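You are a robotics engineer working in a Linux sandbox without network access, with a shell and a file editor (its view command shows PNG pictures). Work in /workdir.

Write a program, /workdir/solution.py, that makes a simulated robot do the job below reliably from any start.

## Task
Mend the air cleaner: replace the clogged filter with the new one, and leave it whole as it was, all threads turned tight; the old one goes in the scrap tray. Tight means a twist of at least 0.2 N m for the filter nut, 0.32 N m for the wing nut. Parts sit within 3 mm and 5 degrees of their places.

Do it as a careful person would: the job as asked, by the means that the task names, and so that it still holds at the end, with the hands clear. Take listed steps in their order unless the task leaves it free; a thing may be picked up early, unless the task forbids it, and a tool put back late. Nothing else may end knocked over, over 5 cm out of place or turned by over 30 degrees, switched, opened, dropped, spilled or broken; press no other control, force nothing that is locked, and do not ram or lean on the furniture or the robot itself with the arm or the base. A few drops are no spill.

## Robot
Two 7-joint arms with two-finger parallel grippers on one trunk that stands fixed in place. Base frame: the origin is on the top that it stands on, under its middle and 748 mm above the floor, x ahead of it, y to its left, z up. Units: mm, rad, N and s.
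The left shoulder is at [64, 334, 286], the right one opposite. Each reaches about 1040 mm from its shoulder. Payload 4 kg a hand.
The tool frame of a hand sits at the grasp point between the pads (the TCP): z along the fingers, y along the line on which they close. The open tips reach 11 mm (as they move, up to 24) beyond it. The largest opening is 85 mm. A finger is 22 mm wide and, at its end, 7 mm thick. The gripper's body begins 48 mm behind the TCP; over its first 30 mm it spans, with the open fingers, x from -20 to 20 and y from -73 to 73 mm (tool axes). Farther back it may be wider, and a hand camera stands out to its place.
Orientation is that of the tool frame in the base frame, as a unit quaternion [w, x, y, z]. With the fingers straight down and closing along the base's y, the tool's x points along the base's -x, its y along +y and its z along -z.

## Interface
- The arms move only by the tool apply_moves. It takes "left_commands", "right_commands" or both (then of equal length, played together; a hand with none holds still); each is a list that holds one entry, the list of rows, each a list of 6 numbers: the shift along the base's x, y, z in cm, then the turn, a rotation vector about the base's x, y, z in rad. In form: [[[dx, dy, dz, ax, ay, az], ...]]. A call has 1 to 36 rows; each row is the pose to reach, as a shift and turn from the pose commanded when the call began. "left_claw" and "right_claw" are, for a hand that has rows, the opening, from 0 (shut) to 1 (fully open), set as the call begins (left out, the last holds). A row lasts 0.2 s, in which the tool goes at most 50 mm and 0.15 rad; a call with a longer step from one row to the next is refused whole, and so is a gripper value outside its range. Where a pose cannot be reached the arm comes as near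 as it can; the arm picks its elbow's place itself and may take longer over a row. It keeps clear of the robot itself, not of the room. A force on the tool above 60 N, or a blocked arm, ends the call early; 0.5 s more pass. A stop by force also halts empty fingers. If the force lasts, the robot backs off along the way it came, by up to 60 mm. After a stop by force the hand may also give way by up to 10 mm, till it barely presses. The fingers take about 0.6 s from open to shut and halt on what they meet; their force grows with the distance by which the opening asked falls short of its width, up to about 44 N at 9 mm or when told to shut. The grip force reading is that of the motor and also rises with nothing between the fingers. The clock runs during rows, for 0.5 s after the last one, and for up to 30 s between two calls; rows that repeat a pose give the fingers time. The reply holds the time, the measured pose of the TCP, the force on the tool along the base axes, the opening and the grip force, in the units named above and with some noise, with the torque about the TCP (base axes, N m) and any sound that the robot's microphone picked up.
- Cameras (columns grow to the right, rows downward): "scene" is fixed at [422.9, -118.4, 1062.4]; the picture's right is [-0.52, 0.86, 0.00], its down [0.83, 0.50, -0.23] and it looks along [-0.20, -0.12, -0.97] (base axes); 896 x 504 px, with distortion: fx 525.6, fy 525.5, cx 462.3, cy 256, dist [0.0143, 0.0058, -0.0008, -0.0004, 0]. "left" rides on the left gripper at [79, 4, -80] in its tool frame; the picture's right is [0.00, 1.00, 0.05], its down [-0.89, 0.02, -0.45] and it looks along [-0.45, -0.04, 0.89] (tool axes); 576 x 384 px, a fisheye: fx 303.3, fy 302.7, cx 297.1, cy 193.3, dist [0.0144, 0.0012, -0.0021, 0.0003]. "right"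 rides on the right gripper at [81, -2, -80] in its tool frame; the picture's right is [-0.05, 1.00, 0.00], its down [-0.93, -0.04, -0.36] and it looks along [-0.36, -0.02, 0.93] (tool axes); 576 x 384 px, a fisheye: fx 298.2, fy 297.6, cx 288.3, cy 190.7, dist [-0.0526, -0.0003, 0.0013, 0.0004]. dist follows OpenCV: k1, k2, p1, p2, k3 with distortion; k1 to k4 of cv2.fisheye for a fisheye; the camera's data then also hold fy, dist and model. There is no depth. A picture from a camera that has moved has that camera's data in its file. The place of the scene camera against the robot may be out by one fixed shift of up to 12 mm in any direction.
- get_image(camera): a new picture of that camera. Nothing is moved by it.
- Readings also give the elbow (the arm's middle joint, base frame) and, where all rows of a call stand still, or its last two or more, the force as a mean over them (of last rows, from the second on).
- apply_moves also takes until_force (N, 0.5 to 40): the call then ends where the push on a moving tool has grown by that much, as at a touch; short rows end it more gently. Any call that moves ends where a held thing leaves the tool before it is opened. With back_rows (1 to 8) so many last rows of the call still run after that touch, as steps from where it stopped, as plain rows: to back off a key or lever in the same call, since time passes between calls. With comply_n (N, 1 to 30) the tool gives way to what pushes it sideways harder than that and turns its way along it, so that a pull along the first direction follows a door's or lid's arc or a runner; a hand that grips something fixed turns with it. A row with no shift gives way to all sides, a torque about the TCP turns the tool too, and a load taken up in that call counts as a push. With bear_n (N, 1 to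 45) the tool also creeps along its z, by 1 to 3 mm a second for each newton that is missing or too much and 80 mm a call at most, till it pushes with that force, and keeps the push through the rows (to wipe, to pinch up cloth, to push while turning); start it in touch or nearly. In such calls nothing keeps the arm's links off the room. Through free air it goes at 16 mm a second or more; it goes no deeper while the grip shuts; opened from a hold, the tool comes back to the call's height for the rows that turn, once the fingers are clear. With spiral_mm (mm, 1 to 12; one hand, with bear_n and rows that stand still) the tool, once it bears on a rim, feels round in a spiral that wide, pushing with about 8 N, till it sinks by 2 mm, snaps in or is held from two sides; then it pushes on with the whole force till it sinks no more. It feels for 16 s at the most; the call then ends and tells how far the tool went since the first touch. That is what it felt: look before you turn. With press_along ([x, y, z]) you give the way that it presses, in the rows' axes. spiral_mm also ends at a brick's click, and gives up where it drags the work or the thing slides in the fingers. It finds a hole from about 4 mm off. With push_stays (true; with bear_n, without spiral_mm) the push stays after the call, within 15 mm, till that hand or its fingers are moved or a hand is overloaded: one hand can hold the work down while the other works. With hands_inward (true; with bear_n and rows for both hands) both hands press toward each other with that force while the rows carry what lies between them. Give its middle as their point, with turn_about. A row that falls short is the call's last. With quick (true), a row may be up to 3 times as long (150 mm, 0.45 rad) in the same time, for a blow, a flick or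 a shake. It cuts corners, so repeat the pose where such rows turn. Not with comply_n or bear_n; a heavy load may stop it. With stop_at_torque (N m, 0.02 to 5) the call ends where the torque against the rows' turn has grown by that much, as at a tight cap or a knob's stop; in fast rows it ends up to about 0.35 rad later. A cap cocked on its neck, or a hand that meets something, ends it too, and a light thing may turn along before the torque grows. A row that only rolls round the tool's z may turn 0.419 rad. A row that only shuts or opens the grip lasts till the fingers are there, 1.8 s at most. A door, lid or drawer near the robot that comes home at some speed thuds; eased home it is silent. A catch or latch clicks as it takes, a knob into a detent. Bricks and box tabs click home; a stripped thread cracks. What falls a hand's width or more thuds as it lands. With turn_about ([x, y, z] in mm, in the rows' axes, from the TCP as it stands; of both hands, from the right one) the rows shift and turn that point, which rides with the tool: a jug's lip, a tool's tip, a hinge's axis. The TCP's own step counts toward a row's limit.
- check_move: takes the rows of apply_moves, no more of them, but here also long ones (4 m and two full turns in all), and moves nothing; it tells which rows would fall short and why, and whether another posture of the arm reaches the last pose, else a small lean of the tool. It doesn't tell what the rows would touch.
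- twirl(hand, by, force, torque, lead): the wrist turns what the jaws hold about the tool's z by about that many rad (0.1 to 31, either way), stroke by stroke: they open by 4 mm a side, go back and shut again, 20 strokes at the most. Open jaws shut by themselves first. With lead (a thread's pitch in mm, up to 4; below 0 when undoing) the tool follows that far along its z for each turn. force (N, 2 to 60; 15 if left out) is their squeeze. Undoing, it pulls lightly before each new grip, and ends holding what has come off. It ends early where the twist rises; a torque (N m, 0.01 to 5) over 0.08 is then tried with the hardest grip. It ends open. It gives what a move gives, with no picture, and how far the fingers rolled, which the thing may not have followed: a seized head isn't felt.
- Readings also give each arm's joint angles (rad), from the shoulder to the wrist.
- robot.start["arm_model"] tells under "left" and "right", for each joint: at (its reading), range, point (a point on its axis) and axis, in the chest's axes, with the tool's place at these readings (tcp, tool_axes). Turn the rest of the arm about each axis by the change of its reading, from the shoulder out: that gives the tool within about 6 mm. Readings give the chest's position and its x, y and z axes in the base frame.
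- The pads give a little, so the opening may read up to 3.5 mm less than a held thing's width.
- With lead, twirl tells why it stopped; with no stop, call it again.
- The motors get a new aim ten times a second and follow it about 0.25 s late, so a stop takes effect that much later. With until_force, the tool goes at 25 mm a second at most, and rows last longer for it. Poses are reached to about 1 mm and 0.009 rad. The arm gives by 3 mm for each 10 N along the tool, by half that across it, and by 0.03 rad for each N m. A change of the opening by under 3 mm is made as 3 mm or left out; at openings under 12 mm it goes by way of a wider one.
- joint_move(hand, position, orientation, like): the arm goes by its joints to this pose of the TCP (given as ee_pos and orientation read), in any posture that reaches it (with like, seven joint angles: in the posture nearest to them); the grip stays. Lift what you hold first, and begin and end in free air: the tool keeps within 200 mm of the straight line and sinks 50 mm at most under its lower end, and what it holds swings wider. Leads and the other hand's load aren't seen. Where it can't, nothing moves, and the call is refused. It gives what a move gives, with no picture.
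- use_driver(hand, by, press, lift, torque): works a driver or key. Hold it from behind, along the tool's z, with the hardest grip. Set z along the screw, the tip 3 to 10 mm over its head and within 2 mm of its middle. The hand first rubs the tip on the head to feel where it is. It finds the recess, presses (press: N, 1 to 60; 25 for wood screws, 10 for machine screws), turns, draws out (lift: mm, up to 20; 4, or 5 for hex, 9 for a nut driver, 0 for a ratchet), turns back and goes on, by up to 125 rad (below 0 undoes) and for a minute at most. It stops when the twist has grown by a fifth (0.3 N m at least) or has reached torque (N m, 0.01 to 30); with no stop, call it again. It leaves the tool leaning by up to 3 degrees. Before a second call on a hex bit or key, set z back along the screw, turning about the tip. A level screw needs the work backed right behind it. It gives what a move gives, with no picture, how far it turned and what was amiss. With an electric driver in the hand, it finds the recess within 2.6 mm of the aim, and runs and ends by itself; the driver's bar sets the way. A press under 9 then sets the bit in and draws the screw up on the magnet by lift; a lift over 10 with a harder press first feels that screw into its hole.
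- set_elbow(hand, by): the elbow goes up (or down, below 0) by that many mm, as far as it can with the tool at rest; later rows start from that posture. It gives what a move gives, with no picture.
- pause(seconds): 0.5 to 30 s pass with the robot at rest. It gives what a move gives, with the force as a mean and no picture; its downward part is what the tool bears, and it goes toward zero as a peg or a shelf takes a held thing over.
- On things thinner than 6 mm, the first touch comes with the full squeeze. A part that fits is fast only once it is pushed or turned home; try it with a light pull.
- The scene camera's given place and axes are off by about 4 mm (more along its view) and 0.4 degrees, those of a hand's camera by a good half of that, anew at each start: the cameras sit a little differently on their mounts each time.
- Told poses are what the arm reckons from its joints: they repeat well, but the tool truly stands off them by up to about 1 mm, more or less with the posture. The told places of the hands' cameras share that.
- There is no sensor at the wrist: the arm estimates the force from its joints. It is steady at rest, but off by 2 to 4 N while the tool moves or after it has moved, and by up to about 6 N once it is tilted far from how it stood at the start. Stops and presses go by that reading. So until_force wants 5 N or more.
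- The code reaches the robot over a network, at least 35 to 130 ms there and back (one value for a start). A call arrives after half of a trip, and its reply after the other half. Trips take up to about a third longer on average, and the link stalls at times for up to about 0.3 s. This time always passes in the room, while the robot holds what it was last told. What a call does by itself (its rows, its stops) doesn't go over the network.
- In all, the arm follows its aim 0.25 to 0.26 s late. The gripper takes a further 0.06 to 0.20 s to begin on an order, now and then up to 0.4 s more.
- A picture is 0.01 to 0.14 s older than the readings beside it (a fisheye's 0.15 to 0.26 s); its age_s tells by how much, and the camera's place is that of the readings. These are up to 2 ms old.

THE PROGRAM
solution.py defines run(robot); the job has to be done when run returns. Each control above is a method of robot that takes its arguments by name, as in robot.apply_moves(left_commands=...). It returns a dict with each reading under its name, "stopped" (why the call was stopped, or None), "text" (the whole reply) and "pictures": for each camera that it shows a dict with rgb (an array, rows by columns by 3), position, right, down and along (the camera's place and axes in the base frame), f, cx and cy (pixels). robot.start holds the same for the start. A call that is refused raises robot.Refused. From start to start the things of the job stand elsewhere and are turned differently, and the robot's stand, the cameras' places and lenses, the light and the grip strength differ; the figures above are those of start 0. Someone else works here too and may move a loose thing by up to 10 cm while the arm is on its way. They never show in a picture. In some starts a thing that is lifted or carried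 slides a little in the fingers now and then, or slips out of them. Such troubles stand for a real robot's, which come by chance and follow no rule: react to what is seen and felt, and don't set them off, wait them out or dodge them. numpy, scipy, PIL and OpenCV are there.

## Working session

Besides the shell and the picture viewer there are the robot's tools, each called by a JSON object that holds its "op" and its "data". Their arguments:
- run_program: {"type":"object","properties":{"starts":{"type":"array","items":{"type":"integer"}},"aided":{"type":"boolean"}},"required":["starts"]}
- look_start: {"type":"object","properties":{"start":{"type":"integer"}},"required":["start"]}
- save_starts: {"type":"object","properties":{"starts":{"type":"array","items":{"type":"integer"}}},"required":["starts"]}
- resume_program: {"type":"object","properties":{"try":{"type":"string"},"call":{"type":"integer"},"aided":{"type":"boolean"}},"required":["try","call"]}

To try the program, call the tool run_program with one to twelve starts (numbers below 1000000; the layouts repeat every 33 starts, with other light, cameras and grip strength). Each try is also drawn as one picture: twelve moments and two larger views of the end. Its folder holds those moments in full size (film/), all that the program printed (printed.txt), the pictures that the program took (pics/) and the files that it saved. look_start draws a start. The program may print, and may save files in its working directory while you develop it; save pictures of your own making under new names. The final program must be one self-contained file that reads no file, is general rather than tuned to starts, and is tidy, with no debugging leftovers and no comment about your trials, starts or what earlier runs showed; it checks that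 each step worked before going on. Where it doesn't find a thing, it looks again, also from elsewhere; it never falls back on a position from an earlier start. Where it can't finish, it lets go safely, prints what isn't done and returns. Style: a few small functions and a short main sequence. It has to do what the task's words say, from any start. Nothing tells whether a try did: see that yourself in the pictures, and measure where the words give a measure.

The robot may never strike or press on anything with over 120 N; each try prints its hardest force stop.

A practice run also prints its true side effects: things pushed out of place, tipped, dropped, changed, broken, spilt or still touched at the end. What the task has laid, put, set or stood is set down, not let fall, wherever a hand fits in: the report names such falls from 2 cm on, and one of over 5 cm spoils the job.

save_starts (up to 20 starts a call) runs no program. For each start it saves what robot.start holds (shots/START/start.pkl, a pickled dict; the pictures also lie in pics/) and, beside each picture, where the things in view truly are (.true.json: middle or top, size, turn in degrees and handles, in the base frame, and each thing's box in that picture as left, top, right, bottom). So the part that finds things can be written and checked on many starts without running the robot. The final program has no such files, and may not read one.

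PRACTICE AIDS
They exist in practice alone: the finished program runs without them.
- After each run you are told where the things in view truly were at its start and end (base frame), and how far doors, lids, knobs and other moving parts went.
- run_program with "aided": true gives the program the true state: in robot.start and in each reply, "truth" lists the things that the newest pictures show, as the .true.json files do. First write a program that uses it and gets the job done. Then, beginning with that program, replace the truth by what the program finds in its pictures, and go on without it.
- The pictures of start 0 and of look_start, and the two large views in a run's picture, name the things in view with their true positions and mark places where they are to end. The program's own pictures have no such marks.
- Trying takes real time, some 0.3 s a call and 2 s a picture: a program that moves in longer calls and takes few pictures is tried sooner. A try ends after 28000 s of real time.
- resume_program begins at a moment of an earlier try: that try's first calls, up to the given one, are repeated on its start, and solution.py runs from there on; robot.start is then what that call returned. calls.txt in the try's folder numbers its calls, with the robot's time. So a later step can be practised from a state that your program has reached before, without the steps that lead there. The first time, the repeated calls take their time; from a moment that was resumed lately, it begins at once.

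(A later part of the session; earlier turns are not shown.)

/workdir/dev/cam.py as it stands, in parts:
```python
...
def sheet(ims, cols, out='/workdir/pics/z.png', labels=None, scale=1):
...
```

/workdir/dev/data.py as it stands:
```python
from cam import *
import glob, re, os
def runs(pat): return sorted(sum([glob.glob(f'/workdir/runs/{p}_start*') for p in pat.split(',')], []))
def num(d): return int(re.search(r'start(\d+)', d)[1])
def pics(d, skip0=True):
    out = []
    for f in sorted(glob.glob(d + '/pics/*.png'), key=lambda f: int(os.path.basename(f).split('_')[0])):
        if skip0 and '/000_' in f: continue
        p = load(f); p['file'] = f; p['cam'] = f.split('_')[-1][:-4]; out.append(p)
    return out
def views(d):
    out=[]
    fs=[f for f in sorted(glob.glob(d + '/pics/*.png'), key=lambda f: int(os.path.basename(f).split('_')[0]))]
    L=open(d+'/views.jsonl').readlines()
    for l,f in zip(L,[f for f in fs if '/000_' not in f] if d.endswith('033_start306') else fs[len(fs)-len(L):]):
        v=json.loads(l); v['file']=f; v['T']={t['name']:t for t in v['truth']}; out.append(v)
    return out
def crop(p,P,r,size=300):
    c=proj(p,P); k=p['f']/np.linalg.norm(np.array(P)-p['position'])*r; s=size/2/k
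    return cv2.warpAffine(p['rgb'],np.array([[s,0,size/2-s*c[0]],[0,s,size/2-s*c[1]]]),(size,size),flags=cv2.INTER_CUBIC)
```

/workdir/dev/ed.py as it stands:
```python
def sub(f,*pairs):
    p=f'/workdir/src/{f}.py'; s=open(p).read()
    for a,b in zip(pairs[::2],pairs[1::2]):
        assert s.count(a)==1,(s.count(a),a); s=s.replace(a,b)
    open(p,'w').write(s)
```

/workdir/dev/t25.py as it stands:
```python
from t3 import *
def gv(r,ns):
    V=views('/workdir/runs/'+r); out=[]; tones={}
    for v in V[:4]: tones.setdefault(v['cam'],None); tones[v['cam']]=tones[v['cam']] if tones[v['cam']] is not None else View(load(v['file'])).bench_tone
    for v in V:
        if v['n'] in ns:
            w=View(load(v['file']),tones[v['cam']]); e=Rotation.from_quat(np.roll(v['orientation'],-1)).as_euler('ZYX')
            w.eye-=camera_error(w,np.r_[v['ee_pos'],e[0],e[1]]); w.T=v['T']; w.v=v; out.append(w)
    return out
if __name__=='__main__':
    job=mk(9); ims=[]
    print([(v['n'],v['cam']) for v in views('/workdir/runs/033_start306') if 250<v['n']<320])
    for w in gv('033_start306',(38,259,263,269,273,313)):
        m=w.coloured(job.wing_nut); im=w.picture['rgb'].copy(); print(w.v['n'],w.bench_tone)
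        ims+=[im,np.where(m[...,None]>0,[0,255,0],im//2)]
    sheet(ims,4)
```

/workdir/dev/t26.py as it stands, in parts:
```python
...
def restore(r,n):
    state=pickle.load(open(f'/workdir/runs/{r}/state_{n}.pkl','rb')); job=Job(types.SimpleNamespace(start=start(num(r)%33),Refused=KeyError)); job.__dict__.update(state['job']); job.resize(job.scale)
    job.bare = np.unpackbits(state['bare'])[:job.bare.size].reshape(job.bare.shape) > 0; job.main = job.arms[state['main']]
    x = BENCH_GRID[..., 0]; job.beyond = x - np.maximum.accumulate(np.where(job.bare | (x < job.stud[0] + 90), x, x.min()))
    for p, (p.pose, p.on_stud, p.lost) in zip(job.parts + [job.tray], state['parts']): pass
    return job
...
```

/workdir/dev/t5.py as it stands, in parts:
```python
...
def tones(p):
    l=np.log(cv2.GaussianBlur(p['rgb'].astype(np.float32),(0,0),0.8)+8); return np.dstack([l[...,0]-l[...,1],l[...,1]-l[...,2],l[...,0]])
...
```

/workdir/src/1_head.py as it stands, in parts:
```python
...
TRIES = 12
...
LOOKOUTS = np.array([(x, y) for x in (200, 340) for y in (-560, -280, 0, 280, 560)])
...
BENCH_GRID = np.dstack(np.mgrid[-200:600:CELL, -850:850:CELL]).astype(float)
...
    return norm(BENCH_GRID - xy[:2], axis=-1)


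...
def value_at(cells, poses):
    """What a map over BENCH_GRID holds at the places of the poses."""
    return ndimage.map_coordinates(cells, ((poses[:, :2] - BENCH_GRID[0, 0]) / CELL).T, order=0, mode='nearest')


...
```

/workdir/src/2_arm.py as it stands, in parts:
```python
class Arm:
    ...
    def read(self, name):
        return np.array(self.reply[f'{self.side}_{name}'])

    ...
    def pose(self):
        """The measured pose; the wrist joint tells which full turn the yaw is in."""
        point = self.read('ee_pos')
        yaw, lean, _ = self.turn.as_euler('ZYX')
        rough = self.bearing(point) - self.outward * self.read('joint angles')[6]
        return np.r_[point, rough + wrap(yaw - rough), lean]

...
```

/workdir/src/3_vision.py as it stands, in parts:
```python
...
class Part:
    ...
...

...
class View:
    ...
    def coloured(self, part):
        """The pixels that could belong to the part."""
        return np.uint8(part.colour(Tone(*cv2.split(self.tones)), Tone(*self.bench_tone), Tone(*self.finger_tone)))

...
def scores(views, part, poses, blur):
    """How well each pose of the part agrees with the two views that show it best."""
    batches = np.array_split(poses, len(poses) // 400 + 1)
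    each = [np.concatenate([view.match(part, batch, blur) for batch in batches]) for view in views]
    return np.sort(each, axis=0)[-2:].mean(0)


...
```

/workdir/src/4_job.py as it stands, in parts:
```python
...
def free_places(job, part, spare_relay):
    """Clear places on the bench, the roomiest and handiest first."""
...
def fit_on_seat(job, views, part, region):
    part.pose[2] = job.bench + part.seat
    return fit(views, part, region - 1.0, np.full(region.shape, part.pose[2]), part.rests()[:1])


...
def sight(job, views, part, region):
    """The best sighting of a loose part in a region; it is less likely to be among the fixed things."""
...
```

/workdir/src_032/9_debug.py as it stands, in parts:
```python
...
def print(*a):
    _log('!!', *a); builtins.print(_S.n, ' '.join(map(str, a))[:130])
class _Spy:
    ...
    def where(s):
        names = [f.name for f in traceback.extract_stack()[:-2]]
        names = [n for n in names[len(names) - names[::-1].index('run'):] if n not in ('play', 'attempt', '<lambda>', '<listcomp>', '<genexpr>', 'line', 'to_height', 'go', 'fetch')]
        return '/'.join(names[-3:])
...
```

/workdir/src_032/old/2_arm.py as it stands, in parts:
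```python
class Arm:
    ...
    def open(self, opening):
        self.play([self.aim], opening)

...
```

```bash
cd /workdir/dev; python - <<'E'
from ed import sub
sub('1_head', "LEANS = (0,", "COMFORTS = (0, -20, -45)        # least merits of a hand's pose: at ease, then more and more cramped\nLEANS = (0,",
 '''def within(xy, distance):
    return norm(BENCH_GRID - xy[:2], axis=-1) < distance
''','''def distances(xy):
    return norm(BENCH_GRID - xy[:2], axis=-1)


def within(xy, distance):
    return distances(xy) < distance
''')
sub('2_arm', "        self.load = part\n", "        self.load, part.missed = part, []\n")
sub('3_vision', "        self.on_stud = self.lost = False\n", "        self.on_stud = self.lost = False\n        self.missed = []    # places at which it has been missed since it was last held\n",
 '''    def rests(self):''','''    def odds(self):
        """It is likelier near the place where it was first missed, and less likely at the later ones."""
        return -(sum(np.clip(distances(xy) - 150, 0, 450) / 1500 for xy in self.missed[:1])
                 + sum(0.2 * within(xy, 30) for xy in self.missed[1:]))

    def rests(self):''',
'''def is_red(red, yellow, light, bench):
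    return (red > max(0.5, bench[0] + 0.25)) & (yellow < red - 0.1)


def is_orange(red, yellow, light, bench):
    return (red > bench[0] + 0.13) & (yellow > 0) | is_brass(red, yellow, light, bench)


def is_brass(red, yellow, light, bench):
    return (yellow > bench[1] + 0.1) & (yellow > red - 0.05)


def is_dark(red, yellow, light, bench):
    return (light < bench[2] - 0.35) & (red < 0.3) & (yellow < 0.3)


def is_dull(red, yellow, light, bench):
    return (light < bench[2] + 0.1) & (abs(red - 0.2) < 0.3)


def is_blue(red, yellow, light, bench):
    return (red < -0.12) & (red + yellow < -0.45)
''','''def is_red(pixels, bench, fingers):
    return (pixels.red > max(0.5, bench.red + 0.25)) & (pixels.yellow < pixels.red - 0.1)


def is_orange(pixels, bench, fingers):
    return (pixels.red > bench.red + 0.13) & (pixels.yellow > 0) | is_brass(pixels, bench, fingers)


def is_brass(pixels, bench, fingers):
    return (pixels.yellow > bench.yellow + 0.1) & (pixels.yellow > pixels.red - 0.05)


def is_black(pixels, bench, fingers):
    greenish = (pixels.yellow - fingers.yellow) - 3 * (pixels.red - fingers.red) > 0.36
    return (pixels.light < bench.light - 0.35) & (pixels.red < 0.3) & (pixels.yellow < 0.3) & ~greenish


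def is_dull(pixels, bench, fingers):
    return (pixels.light < bench.light + 0.1) & (abs(pixels.red - 0.2) < 0.3)


def is_blue(pixels, bench, fingers):
    blue = -pixels.red - pixels.yellow
    return (pixels.red < -0.08) & (blue > max(0.2, 0.35 * np.percentile(blue, 99.8)))
''',
"        self.fields = {}\n", """        bottom = self.tones[250::4, 60:-60:4].reshape(-1, 3)
        self.finger_tone = np.median(bottom[bottom[:, 2] <= np.percentile(bottom[:, 2], 30)], 0)
        self.fields = {}
""",
"red])  # redness, yellowness, lightness", "red])",
"part.colour(*cv2.split(self.tones), self.bench_tone))", "part.colour(Tone(*cv2.split(self.tones)), Tone(*self.bench_tone), Tone(*self.finger_tone)))",
"lambda red, *_: np.ones_like(red)", "lambda pixels, *_: pixels.light > 0",
'''    poses = poses[np.argsort(-scores(views, part, poses, 2) - value_at(odds, poses))[:24]]
    moves =''','''    moves =''',
'''    for step, blur in ((2, 2), (1, 1), (0.4, 0.5), (0.15, 0.5)):
''','''    for count, step, blur in ((100, 2, 2), (30, 1, 1), (12, 0.4, 0.5), (6, 0.15, 0.5)):
        poses = poses[np.argsort(-scores(views, part, poses, blur) - value_at(odds, poses))[:count]]
''')
sub('1_head', "\n\nclass Trouble", """
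# A colour, as the logarithms of red over green, of green over blue, and of red.
Tone = namedtuple('Tone', 'red yellow light')


class Trouble""")
sub('4_job', "is_dark", "is_black",
"norm(BENCH_GRID - [x, y], axis=-1) - radius", "distances([x, y]) - radius",
'''    if spare_relay:
        merits -= np.maximum(part.radius + 100 - norm(BENCH_GRID - job.relay, axis=-1), 0)
    usable = (room > part.radius + 10) & (BENCH_GRID[..., 0] > 0) & (BENCH_GRID % 15 == 0).all(-1)
''','''    usable = (room > part.radius + 10) & (BENCH_GRID[..., 0] > 0) & (BENCH_GRID % 15 == 0).all(-1)
    if spare_relay and job.failures < 3:
        merits -= np.maximum(part.radius + 100 - distances(job.relay), 0)
        usable &= ~within(job.relay, part.radius + 60)
''',
"-0.35 * ~(job.bare | stud), -1)", "part.odds() - 0.35 * ~(job.bare | stud), -1)",
'''def look_round(job, part):
    """Pairs of pictures and the regions they show, first round where a thing was, then all over the bench."""
    last = part.pose[:2] + [40, 0]
    for xy in [last, *sorted(LOOKOUTS, key=lambda xy: norm(xy - last))]:
''','''def look_round(job, place):
    """Pairs of pictures and the regions they show, first round a place, then all over the bench."""
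    first = place[:2] + [40, 0]
    for xy in [first, *sorted(LOOKOUTS, key=lambda xy: norm(xy - first))]:
''',
'''    sightings = []
    for views, region in look_round(job, part):
        sightings.append(sight(job, views, part, region))
        if sightings[-1].merit > 0.62 + 0.05 * job.failures and sightings[-1].score > 0.4:
            break
''','''    part.missed.append(part.pose.copy())
    if len(part.missed) > TRIES:
        raise Trouble(f'the search for the {part.name} is given up')
    sightings = []
    for views, region in look_round(job, part.missed[0]):
        sightings.append(sight(job, views, part, region))
        if sightings[-1].merit > 0.62 and sightings[-1].score > 0.4:
            break
''',
"look_round(job, job.tray))", "look_round(job, job.tray.pose))",
'''    for xy in free_places(job, job.old, spare_relay=False):''','''    for least, xy in product(COMFORTS, free_places(job, job.old, spare_relay=False)):''',
"obstacles) if hold.merit > 0]", "obstacles) if hold.merit > least]",
'''    for xy in free_places(job, part, spare_relay):''','''    for least, xy in product(COMFORTS, free_places(job, part, spare_relay)):''',
"if fitness > 0 and any(hold.merit > 0 for hold in later):", "if fitness > least and any(hold.merit > least for hold in later):")
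E
sed -n 40,80p plan2.py; head -20 plan.py
cat > t29.py <<'E'
from t26 import *
job=restore('033_start306',349); p=job.wing_nut; p.missed=[np.array([270.,-170])]; p.lost=True; ims=[]
for ns in ((259,263),(269,273),(277,281),(293,297),(309,313)):
    W=gv('033_start306',ns); xy=(np.array(W[0].v['ee_pos'])+W[1].v['ee_pos'])/2; t0=time.time()
    print(ns,sight(job,W,p,within(xy,320)),round(time.time()-t0)); w=W[0]; ims+=[np.where(w.coloured(p)[...,None]>0,[0,255,0],w.picture['rgb'])]
W=gv('033_start306',(38,41)); job.stroke=(-2,1)
for w in W: print(fit_on_seat(job,[w],p,within(job.stud,25))); ims+=[np.where(w.coloured(p)[...,None]>0,[0,255,0],w.picture['rgb'])]
for w in gv('033_start303',(193,8)): ims+=[np.where(w.coloured(job.tray)[...,None]>0,[0,255,0],w.picture['rgb'])]
sheet(ims,3)
E
python t29.py; grep -B3 'wing nut slipped' ../runs/033_start306/log.txt | cut -c1-100
```

```text
    im=cv2.resize(np.dstack([job.bare*90]*3).astype(np.uint8),None,fx=1.15,fy=1.15)
    if l:
        a=np.radians(l['yaw']); u,v=heading(a)*l['size'][0]/2,heading(a+np.pi/2)*l['size'][1]/2; c=np.array(l['centre'][:2]); h=l['size'][2]
        LP=np.array([[*c+s*u-v+t*v*1.45,job.bench+t*h] for s in np.linspace(-1,1,40) for t in np.linspace(0,1,30)]+[[*c+s*u+v-t*v*.55,job.bench+t*h] for s in np.linspace(-1,1,40) for t in np.linspace(0,1,10)])
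        cv2.polylines(im,[px([c+u+v,c+u-v,c-u-v,c-u+v])],True,(255,0,0))
    job.arms[0].aim=np.array([200,700,400,1.2,0]); job.arms[0].parked=True; job.arms[1].aim=np.array([300,-130,400,0,0.])
    draw(job.tray,job.tray.pose); draw(job.cover,job.stud)
    def back(job,part):
        fetch(job,part,(m,0)); go(job,m,job.at_stud(job.seated(part),0)); m.load=None; part.on_stud=True
    ok=all(attempt(job,*s) for s in [(feel_bench,)]+[(put_aside,p) for p in job.parts[:3]]+[(scrap,job.old)]+[(back,p) for p in (job.new,job.nut,job.cover,job.wing_nut)])
    print(L,ok,m.side[0],*out,'| high',round(top[0]),'clear',round(clear[0]),*(clear[1:] if clear[0]<40 else []),f'{time.time()-t0:.0f}s')
    ims.append(im[::-1,::-1].copy()); lab.append(f'L{L}')
  sheet(ims,4,labels=lab)
from data import *
import sys,types,time
for f in ('1_head','2_arm','3_vision','4_job'): exec(open(f'/workdir/src/{f}.py').read())
ims=[];lab=[];seen=set(); out=[]
def set_down(job,arm,pose,landing):
    arm.load.pose=landing; draw(arm.load,pose); arm.load=None
def grab(job,part,hold):
    a=hold.arm; a.load=part; a.hold=hold; part.on_stud=False; a.cargo=attitude(*hold.pose[3:]).inv().apply(part.points()-hold.pose[:3]); a.reply=dict(a.reply); a.reply[a.side+'_grip_width']=part.width(part.pose); return a
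def take_off(job,part):
    part.pose=np.r_[job.stud,job.bench+part.seat+part.height/2,np.pi/2,0,0]; return grab(job,part,Hold(0,job.main,job.at_stud(job.seated(part),0),0))
def pick(job,part,wish):
    if part.on_stud: return take_off(job,part)
    h=best_hold(job,part,part.pose,wish); draw(part,h.pose); out.append(f'{part.name[:3]}:{h.arm.side[0]}{h.pose[4]:.1f}/{h.merit:.0f}'); return grab(job,part,h)
COL={'wing nut':(255,0,255),'filter cover':(255,0,0),'filter nut':(255,255,0),'clogged filter':(120,70,30),'new filter':(255,130,0),'scrap tray':(0,0,200)}
def draw(part,pose):
    px=lambda xy:tuple(((np.array(xy)-BENCH_GRID[0,0])/5*1.6)[::-1].astype(int).tolist())
    cv2.circle(im,px(pose[:2]),int(part.radius/5*1.6),COL[part.name],-1)
    if len(pose)==5: cv2.line(im,px(pose[:2]),px(pose[:2]+80*heading(pose[3])),(255,255,255))
def setup(d):
    L=num(d)%33; T=truth(L); W=[]
(259, 263) Sighting(merit=np.float64(0.5978561341762543), score=np.float32(0.42103368), pose=array([ 290.15, -180.15,    2.88,    2.01,    0.  ,    0.  ])) 6
(269, 273) Sighting(merit=np.float64(0.5036983299255371), score=np.float32(0.3803243), pose=array([ 291.75, -182.85,    2.88,    2.17,    3.14,    0.  ])) 4
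(277, 281) Sighting(merit=np.float64(0.52753577709198), score=np.float32(0.39684054), pose=array([ 292.1 , -182.25,    2.88,    2.17,    3.14,    0.  ])) 4
(293, 297) Sighting(merit=np.float64(0.48400293111801146), score=np.float32(0.39367235), pose=array([ 301.6 , -171.4 ,    1.76,    3.46,    1.57,    0.27])) 9
(309, 313) Sighting(merit=np.float64(0.257410044670105), score=np.float32(0.49398118), pose=array([  11.7 , -786.3 ,    1.76,    5.23,    1.57,   -0.27])) 4
Sighting(merit=np.float64(0.6677226126194), score=np.float32(0.54276377), pose=array([ 208.2 , -257.2 ,  135.65,   -0.09,    0.  ,    0.  ]))
Sighting(merit=np.float64(0.6145543158054352), score=np.float32(0.54844093), pose=array([ 207.75, -256.45,  135.65,    3.07,    0.  ,    0.  ]))
252 431 l put_aside/take_off p=207.8 -256.6 172.9 y=0.99 F=0 0 -2 Tz=-0.07 w=16.8 q=1.7 0.9 0.9 1.1 
254 434 l stow/set_down/travel p=337.6 -241.8 72.2 y=0.15 F=0 -0 -1 Tz=-0.02 w=0.0 q=1.4 1.0 0.6 1.0
255 436 l stow/set_down/travel p=337.7 -242.0 71.8 y=0.15 F=-0 1 -2 Tz=0.01 w=56.4 q=1.4 1.0 0.6 1.0
!! put_aside: the wing nut slipped out of the hand
```

View /workdir/pics/z.png

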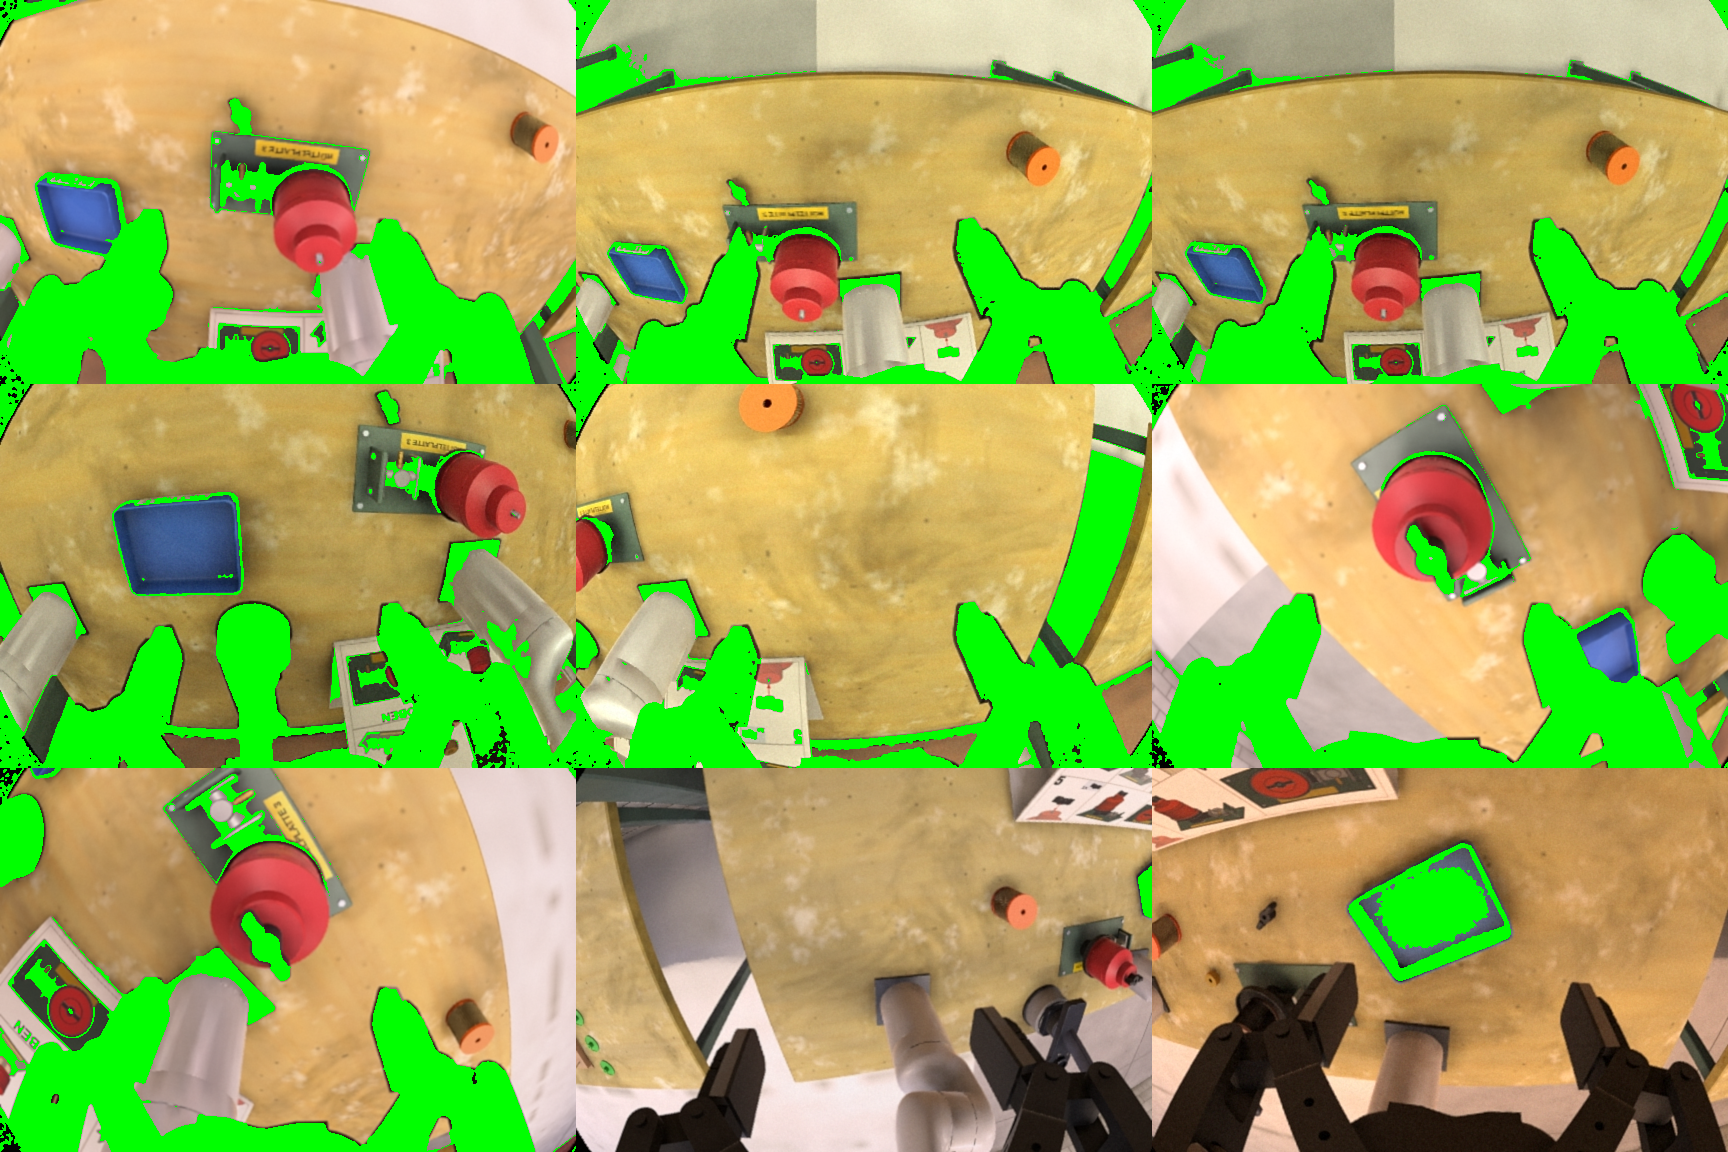

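```bash
cd /workdir/dev; sed -i "s/if 'measure_cleaner' in v\['where'\]\]\[:2\]\]/if 'survey' not in v['where']][:2]]/; s/Pool(4)/Pool(2)/" stress.py
python - <<'E'
import sys; sys.argv=['x','tray','2']
exec(open('stress.py').read().split('with Pool')[0])
ims=[]; job=mk(1)
for r in ('032_start289','031_start238','032_start284'):
    d='/workdir/runs/'+r; V=views(d); C={c:Cam([num(d),k]) for k,c in enumerate(('left','right'))}
    n1=next(int(l.split()[1]) for l in open(d+'/log.txt') if l.startswith('==') and 'put_on new' in l)
    for v in [v for v in V if 'overlook' in v['where'] and v['n']<=n1][-2:]:
        w=C[v['cam']].view(v); b=-w.tones[...,:2].sum(-1); print(r,v['cam'],np.percentile(b,[95,99,99.8])); ims+=[w.picture['rgb'],w.coloured(job.tray)*255]
sheet(ims,4,scale=.6)
E
(for m in stud survey close far; do for k in 0 1; do python stress.py $m $k; done; done > stress.out 2>&1 &)
```

```text
032_start289 left [-0.    0.47  0.74]
032_start289 left [-0.    0.46  0.76]
031_start238 right [0.54 0.81 0.91]
031_start238 right [0.55 0.8  0.93]
032_start284 left [0.49 0.87 1.03]
032_start284 left [0.28 0.86 1.02]
```

View /workdir/pics/z.png

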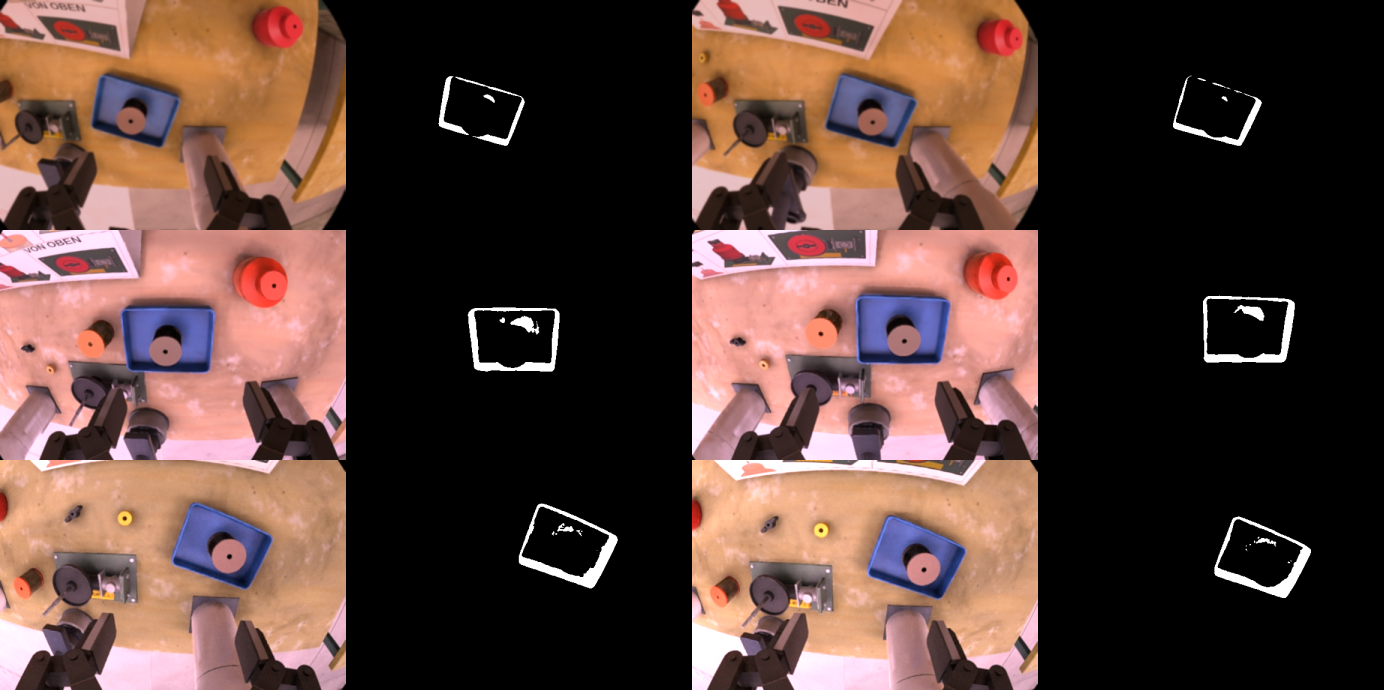

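```bash
cd /workdir; grep -E '^(survey|close|far|stud)' dev/stress.out; ps aux | grep -E 'stress|plan3' | head; wc -l src/*.py
```

```text
agent    10744  0.0  0.0   4320  2652 ?        S    07:23   0:00 grep -E stress|plan3
  129 src/1_head.py
  167 src/2_arm.py
  247 src/3_vision.py
  596 src/4_job.py
   62 src/9_debug.py
 1201 total
```

```bash
cd /workdir; cat src/1_head.py src/2_arm.py
```

```text
"""Replace the air cleaner's clogged filter.

Units are mm, rad, N and N m. The pose of a hand is [x, y, z, yaw, lean]: the yaw is the heading of
the tool's x, the lean a turn about the line on which the fingers close. The pose of a part is
[x, y, z, yaw, tilt, roll]: its middle, the heading and angle of its tilt, and a turn about its axis.
"""
import re
from collections import namedtuple
from itertools import product

import cv2
import numpy as np
from numpy.linalg import norm
from scipy import ndimage
from scipy.spatial.distance import cdist
from scipy.spatial.transform import Rotation

TRIES = 12
STROKES = 36
PITCH = 1.0
STUD_HEIGHT = 151.5
TOOL_LENGTH = 309.5
SHOULDER_HEIGHT = 286.0
ROBOT_HEIGHT = 600.0
CRAMPED = 295.0                 # with the wrist nearer to the arm's foot, the shoulder may turn over
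TRAY_FLOOR = 4.0
STEEP, TALLEST = 1.9, 315.0     # unknown things are taken to rise from their edges at this slope, to this height
THREAD = 8.0                    # how far above its seat a nut meets the thread
HOVER = 45.0                    # how far from a part the hand stands to look at it
LYING = np.pi / 2
COMFORTS = (0, -20, -45)        # least merits of a hand's pose: at ease, then more and more cramped
LEANS = (0, 0.2, -0.2, 0.4, -0.4, 0.6, -0.6)
TURN_OVER = (0.6, -0.92)        # leans at which a fallen part is taken and set down again
TWISTS = np.linspace(-1.8, 1.8, 19)
LOOKOUTS = np.array([(x, y) for x in (200, 340) for y in (-560, -280, 0, 280, 560)])

CELL = 5
BENCH_GRID = np.dstack(np.mgrid[-200:600:CELL, -850:850:CELL]).astype(float)
BENCH_MIDDLE = (abs(BENCH_GRID - [140, 0]) < [150, 500]).all(-1)

# The robot's trunk as upright cylinders (x, y, radius, top); the open hand with its camera as
# discs in the tool frame (x, y, z, radius).
TRUNK = [(0, 0, 55, 130), (55, 0, 35, 130), (-25, 0, 35, ROBOT_HEIGHT)]
HAND = np.array([(0, side * y, z, radius) for side in (1, -1)
                 for y, z, radius in ((35, 18, 12), (45, 10, 12), (54, -15, 20))]
                + [(70, 0, -55, 35), (0, 0, -75, 48), (0, 0, -150, 48), (0, 0, -230, 48), (0, 0, -310, 55)])

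# Outlines (radius, z) at nominal size, from the lower hole round the outside to the upper one.
COVER = [(38, 0), (41, 0), (41, 62.8), (23.5, 75), (22.4, 94), (4, 94)]
FILTER = [(13, 0), (28, 0), (28, 5), (28, 55), (28, 60), (4.6, 60)]
NUT = [(4.6, 0), (7.5, 0), (7.5, 3.5), (13.1, 3.5), (13.1, 16), (4.6, 16)]
HUB = [(4.8, 0), (8.8, 0), (8.8, 16.4), (3.5, 16.4)]
TRAY = [(88, 0), (88, 36)]

# Pairs of blocks: half thickness, inner and outer distance from the axis, bottom, top.
WINGS = (3.1, 9, 21.8, 3.5, 20)
OPEN_PADS = (10.8, 42.6, 49.3, 0, 35.5)

# A way to hold a part: how good it is, the hand's pose, and the lean at which to set the part down.
Hold = namedtuple('Hold', 'merit arm pose end_lean')

# A part in pictures: how likely it is all in all, the share of its edges that show, and its pose.
Sighting = namedtuple('Sighting', 'merit score pose')

# A colour, as the logarithms of red over green, of green over blue, and of red.
Tone = namedtuple('Tone', 'red yellow light')


class Trouble(Exception):
    """A step did not work."""


def likeliest(choices):
    return max(choices, key=lambda choice: choice.merit)


def wrap(angle, period=2 * np.pi):
    return (angle + period / 2) % period - period / 2


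def heading(angle):
    return np.stack([np.cos(angle), np.sin(angle)], -1)


def attitude(yaw, lean, askew=0):
    return Rotation.from_euler('ZYX', [yaw, lean, np.pi + askew])


def at_height(pose, z):
    return np.r_[pose[:2], z, pose[3:]]


def drawn_back(pose, distance):
    yaw, lean = pose[3:]
    return pose + distance * np.array([np.sin(lean) * np.cos(yaw), np.sin(lean) * np.sin(yaw), np.cos(lean), 0, 0])


def alike(pose, other, yaw):
    return (abs(pose - other) < [12, 12, 12, yaw, 0.1]).all()


def tip_depth(opening, lean=0):
    """How far the fingertips reach below the TCP."""
    return (24 - (opening - 10) ** 2 / 440) * np.cos(lean) + 11 * abs(np.sin(lean))


def opening_for(width):
    return float(np.clip(width + 26, 56, 85))


def distances(xy):
    return norm(BENCH_GRID - xy[:2], axis=-1)


def within(xy, distance):
    return distances(xy) < distance


def value_at(cells, poses):
    """What a map over BENCH_GRID holds at the places of the poses."""
    return ndimage.map_coordinates(cells, ((poses[:, :2] - BENCH_GRID[0, 0]) / CELL).T, order=0, mode='nearest')


def spaced(path, step, rate=0.14):
    """Poses along a path after its first, at most a step and a turn of rate apart."""
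    ways = np.diff(path, axis=0)
    clock = np.r_[0, np.cumsum(np.maximum(norm(ways[:, :3], axis=1) / step, norm(ways[:, 3:], axis=1) / rate))]
    ticks = np.linspace(0, clock[-1], int(clock[-1]) + 2)[1:]
    return list(np.transpose([np.interp(ticks, clock, column) for column in np.transpose(path)]))
class Arm:
    """One arm. It keeps track of the commanded pose, to which all rows are relative."""

    def __init__(self, robot, side):
        self.robot, self.side, self.reply = robot, side, robot.start
        self.foot = np.array(robot.start['arm_model'][side]['point'][0][:2])
        self.outward = np.sign(self.foot[1])
        self.camera_errors = []  # tool frame
        self.bench_tone = None   # as this hand's camera shows it
        self.load = None         # the part in the fingers
        self.cargo = None        # points of that part, tool frame
        self.hold = None         # how it was taken
        self.barred = []         # poses to which no way was found
        self.parked = False
        self.sync()

    def read(self, name):
        return np.array(self.reply[f'{self.side}_{name}'])

    def bearing(self, xy):
        return np.arctan2(xy[1] - self.foot[1], xy[0] - self.foot[0])

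    @property
    def turn(self):
        return Rotation.from_quat(np.roll(self.read('orientation'), -1))

    @property
    def pose(self):
        """The measured pose; the wrist joint tells which full turn the yaw is in."""
        point = self.read('ee_pos')
        yaw, lean, _ = self.turn.as_euler('ZYX')
        rough = self.bearing(point) - self.outward * self.read('joint angles')[6]
        return np.r_[point, rough + wrap(yaw - rough), lean]

    def sync(self):
        self.aim, self.askew = self.pose, wrap(self.turn.as_euler('ZYX')[2] - np.pi)

    def reaches(self, pose):
        stretch = norm(drawn_back(pose, TOOL_LENGTH)[:3] - [*self.foot, SHOULDER_HEIGHT])
        return 255 < stretch < 710 and not any(alike(pose, barred, 0.3) for barred in self.barred)

    def rows(self, poses):
        rows, askew, back = [], self.askew, attitude(*self.aim[3:], self.askew).inv()
        for pose in poses:
            askew -= np.clip(askew, -0.04, 0.04)
            turn = (attitude(*pose[3:], askew) * back).as_rotvec()
            if abs(turn[2] - (pose[3] - self.aim[3])) > np.pi:
                turn *= 1 - 2 * np.pi / norm(turn)
            rows.append(np.r_[(pose[:3] - self.aim[:3]) / 10, turn].tolist())
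        return {f'{self.side}_commands': [rows]}

    def count_reachable(self, poses):
        """How many of the poses the arm can go through, one after the other."""
        short = re.search(r'row (\d+)', self.robot.check_move(**self.rows(poses))['text'])
        return int(short[1]) - 1 if short else len(poses)

    def play(self, poses, opening=None, **options):
        """Go through the poses. True if a touch or a twist that was asked for ended the move."""
        if len(poses) > 36:
            return self.play(poses[:36], opening, **options) or self.play(poses[36:], **options)
        if opening is not None:
            options[f'{self.side}_claw'] = opening / 85
            self.load = None
        self.reply = self.robot.apply_moves(**self.rows(poses), **options)
        self.aim, self.askew = np.array(poses[-1]), 0
        stop = self.reply['stopped'] or ('out of reach' if 'out of reach' in self.reply['text'] else '')
        if "row's line" in stop:
            self.aim[2] = self.pose[2]
        elif stop or 'bear_n' in options:
            self.sync()
        if self.load and ('left the tool' in stop or self.read('grip_width') < self.load.waist - 6):
            part = self.load
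            part.pose[:2], part.lost = self.aim[:2], not part.on_stud
            self.play([self.aim], opening=opening_for(part.waist))
            raise Trouble(f'the {part.name} slipped out of the hand')
        if stop and 'asked' not in stop and 'spiral_mm' not in options:
            raise Trouble(f'the {self.side} arm stopped: {stop}')
        return bool(stop)

    def line(self, pose, step=20, rate=0.14, wait=0, **options):
        return self.play([self.aim] * wait + spaced([self.aim, pose], step, rate), **options)

    def to_height(self, z, **options):
        return self.line(at_height(self.aim, z), **options)

    def touch(self, z):
        """Feel the way to a height. True if something was met."""
        return self.to_height(z, step=max(4, abs(z - self.aim[2]) / 30), until_force=7)

    def align(self, pose, **options):
        """Come to rest in free air, then move over the pose with what error was left taken out."""
        self.play([self.aim], **options)
        self.sync()
        self.line(at_height(pose, self.aim[2]))

    def routes(self, pose):
        """Paths to a pose, round the arm's foot, straight or bent; the hand turns all along, first, last, or both."""
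        ends = np.array([self.aim, pose])
        radius = min(*norm(ends[:, :2] - self.foot, axis=1), CRAMPED + 10)
        upright = np.c_[self.bearing(ends.T), [0, 0]]
        attitudes = [ends[:, 3:], ends[[1, 1], 3:], ends[[0, 0], 3:], upright, 0 * upright]
        for bend, on_the_way in product((0, -70, 70), attitudes):
            path = np.linspace(*np.c_[ends[:, :3], on_the_way], 24)
            x, y = path[1:-1, :2].T
            least = self.foot[0] + np.sqrt(np.maximum(radius ** 2 - (y - self.foot[1]) ** 2, 0))
            x[:] = np.maximum(x + bend * np.sin(np.linspace(0.15, 3, 22)), least)
            yield np.r_[np.linspace(self.aim, path[0], 5), path[1:-1], np.linspace(path[-1], pose, 5)]

    def unwind(self):
        """If the shoulder has turned over backwards, bring it round again, high above the bench."""
        joints = self.read('joint angles')
        if joints[1] < 0 and abs(joints[2]) > 1:
            self.to_height(max(self.aim[2], 340))
            yaw = 0.9 * np.sign(self.bearing(self.aim))
            self.reply = self.robot.joint_move(
                hand=self.side, position=np.r_[self.foot + 320 * heading(yaw), 380].tolist(),
                orientation=np.roll(attitude(yaw, 0).as_quat(), 1).tolist(),
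                like=[float(-self.outward * yaw), 0.02, 0, 1.6, 0, 1.5, 0])
            self.sync()

    def grasp(self, part):
        self.play([self.aim], opening=0)
        if not -6 < self.read('grip_width') - part.waist < (30 if part.winged else 12):
            self.release()
            raise Trouble(f'the fingers did not get the {part.name}')
        self.load, part.missed = part, []

    def carry(self, hold):
        """From now on the load goes with the hand."""
        self.hold, self.load.on_stud = hold, False
        self.cargo = self.turn.inv().apply(self.load.points() - self.pose[:3])

    def regrasp(self, part, pose):
        """Open, turn back to a pose, and take hold of the part again."""
        self.line(pose, rate=0.35, wait=2, opening=opening_for(part.waist))
        self.grasp(part)

    def release(self):
        """Open the fingers and draw the hand back."""
        self.play([self.aim], opening=opening_for(self.read('grip_width')))
        self.line(drawn_back(self.aim, HOVER))

    def feel_top(self, expected, margin):
        """The height of the surface under the fingertips."""
        depth = tip_depth(self.read('grip_width'))
        self.to_height(expected + depth + margin)
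        if not self.touch(expected + depth - margin):
            raise Trouble('nothing was felt where a surface should be')
        top = self.pose[2] - depth
        self.to_height(self.aim[2] + 30)
        return top

    def load_is_free(self):
        """Pull lightly at the held nut, to feel whether a thread holds it."""
        before = self.pose[2]
        self.to_height(before + 4)
        return self.pose[2] > before + 2.5

    def look(self):
        """Open the hand and take a picture; the finger pads in it show where the camera truly sits."""
        self.play([self.aim], opening=85)
        view = View(self.robot.get_image(camera=self.side)['pictures'][self.side], self.bench_tone)
        if self.bench_tone is None:
            self.bench_tone = view.bench_tone
        self.camera_errors.append(self.turn.inv().apply(camera_error(view, self.pose)))
        view.eye -= self.turn.apply(np.median(self.camera_errors, 0))
        return view
```

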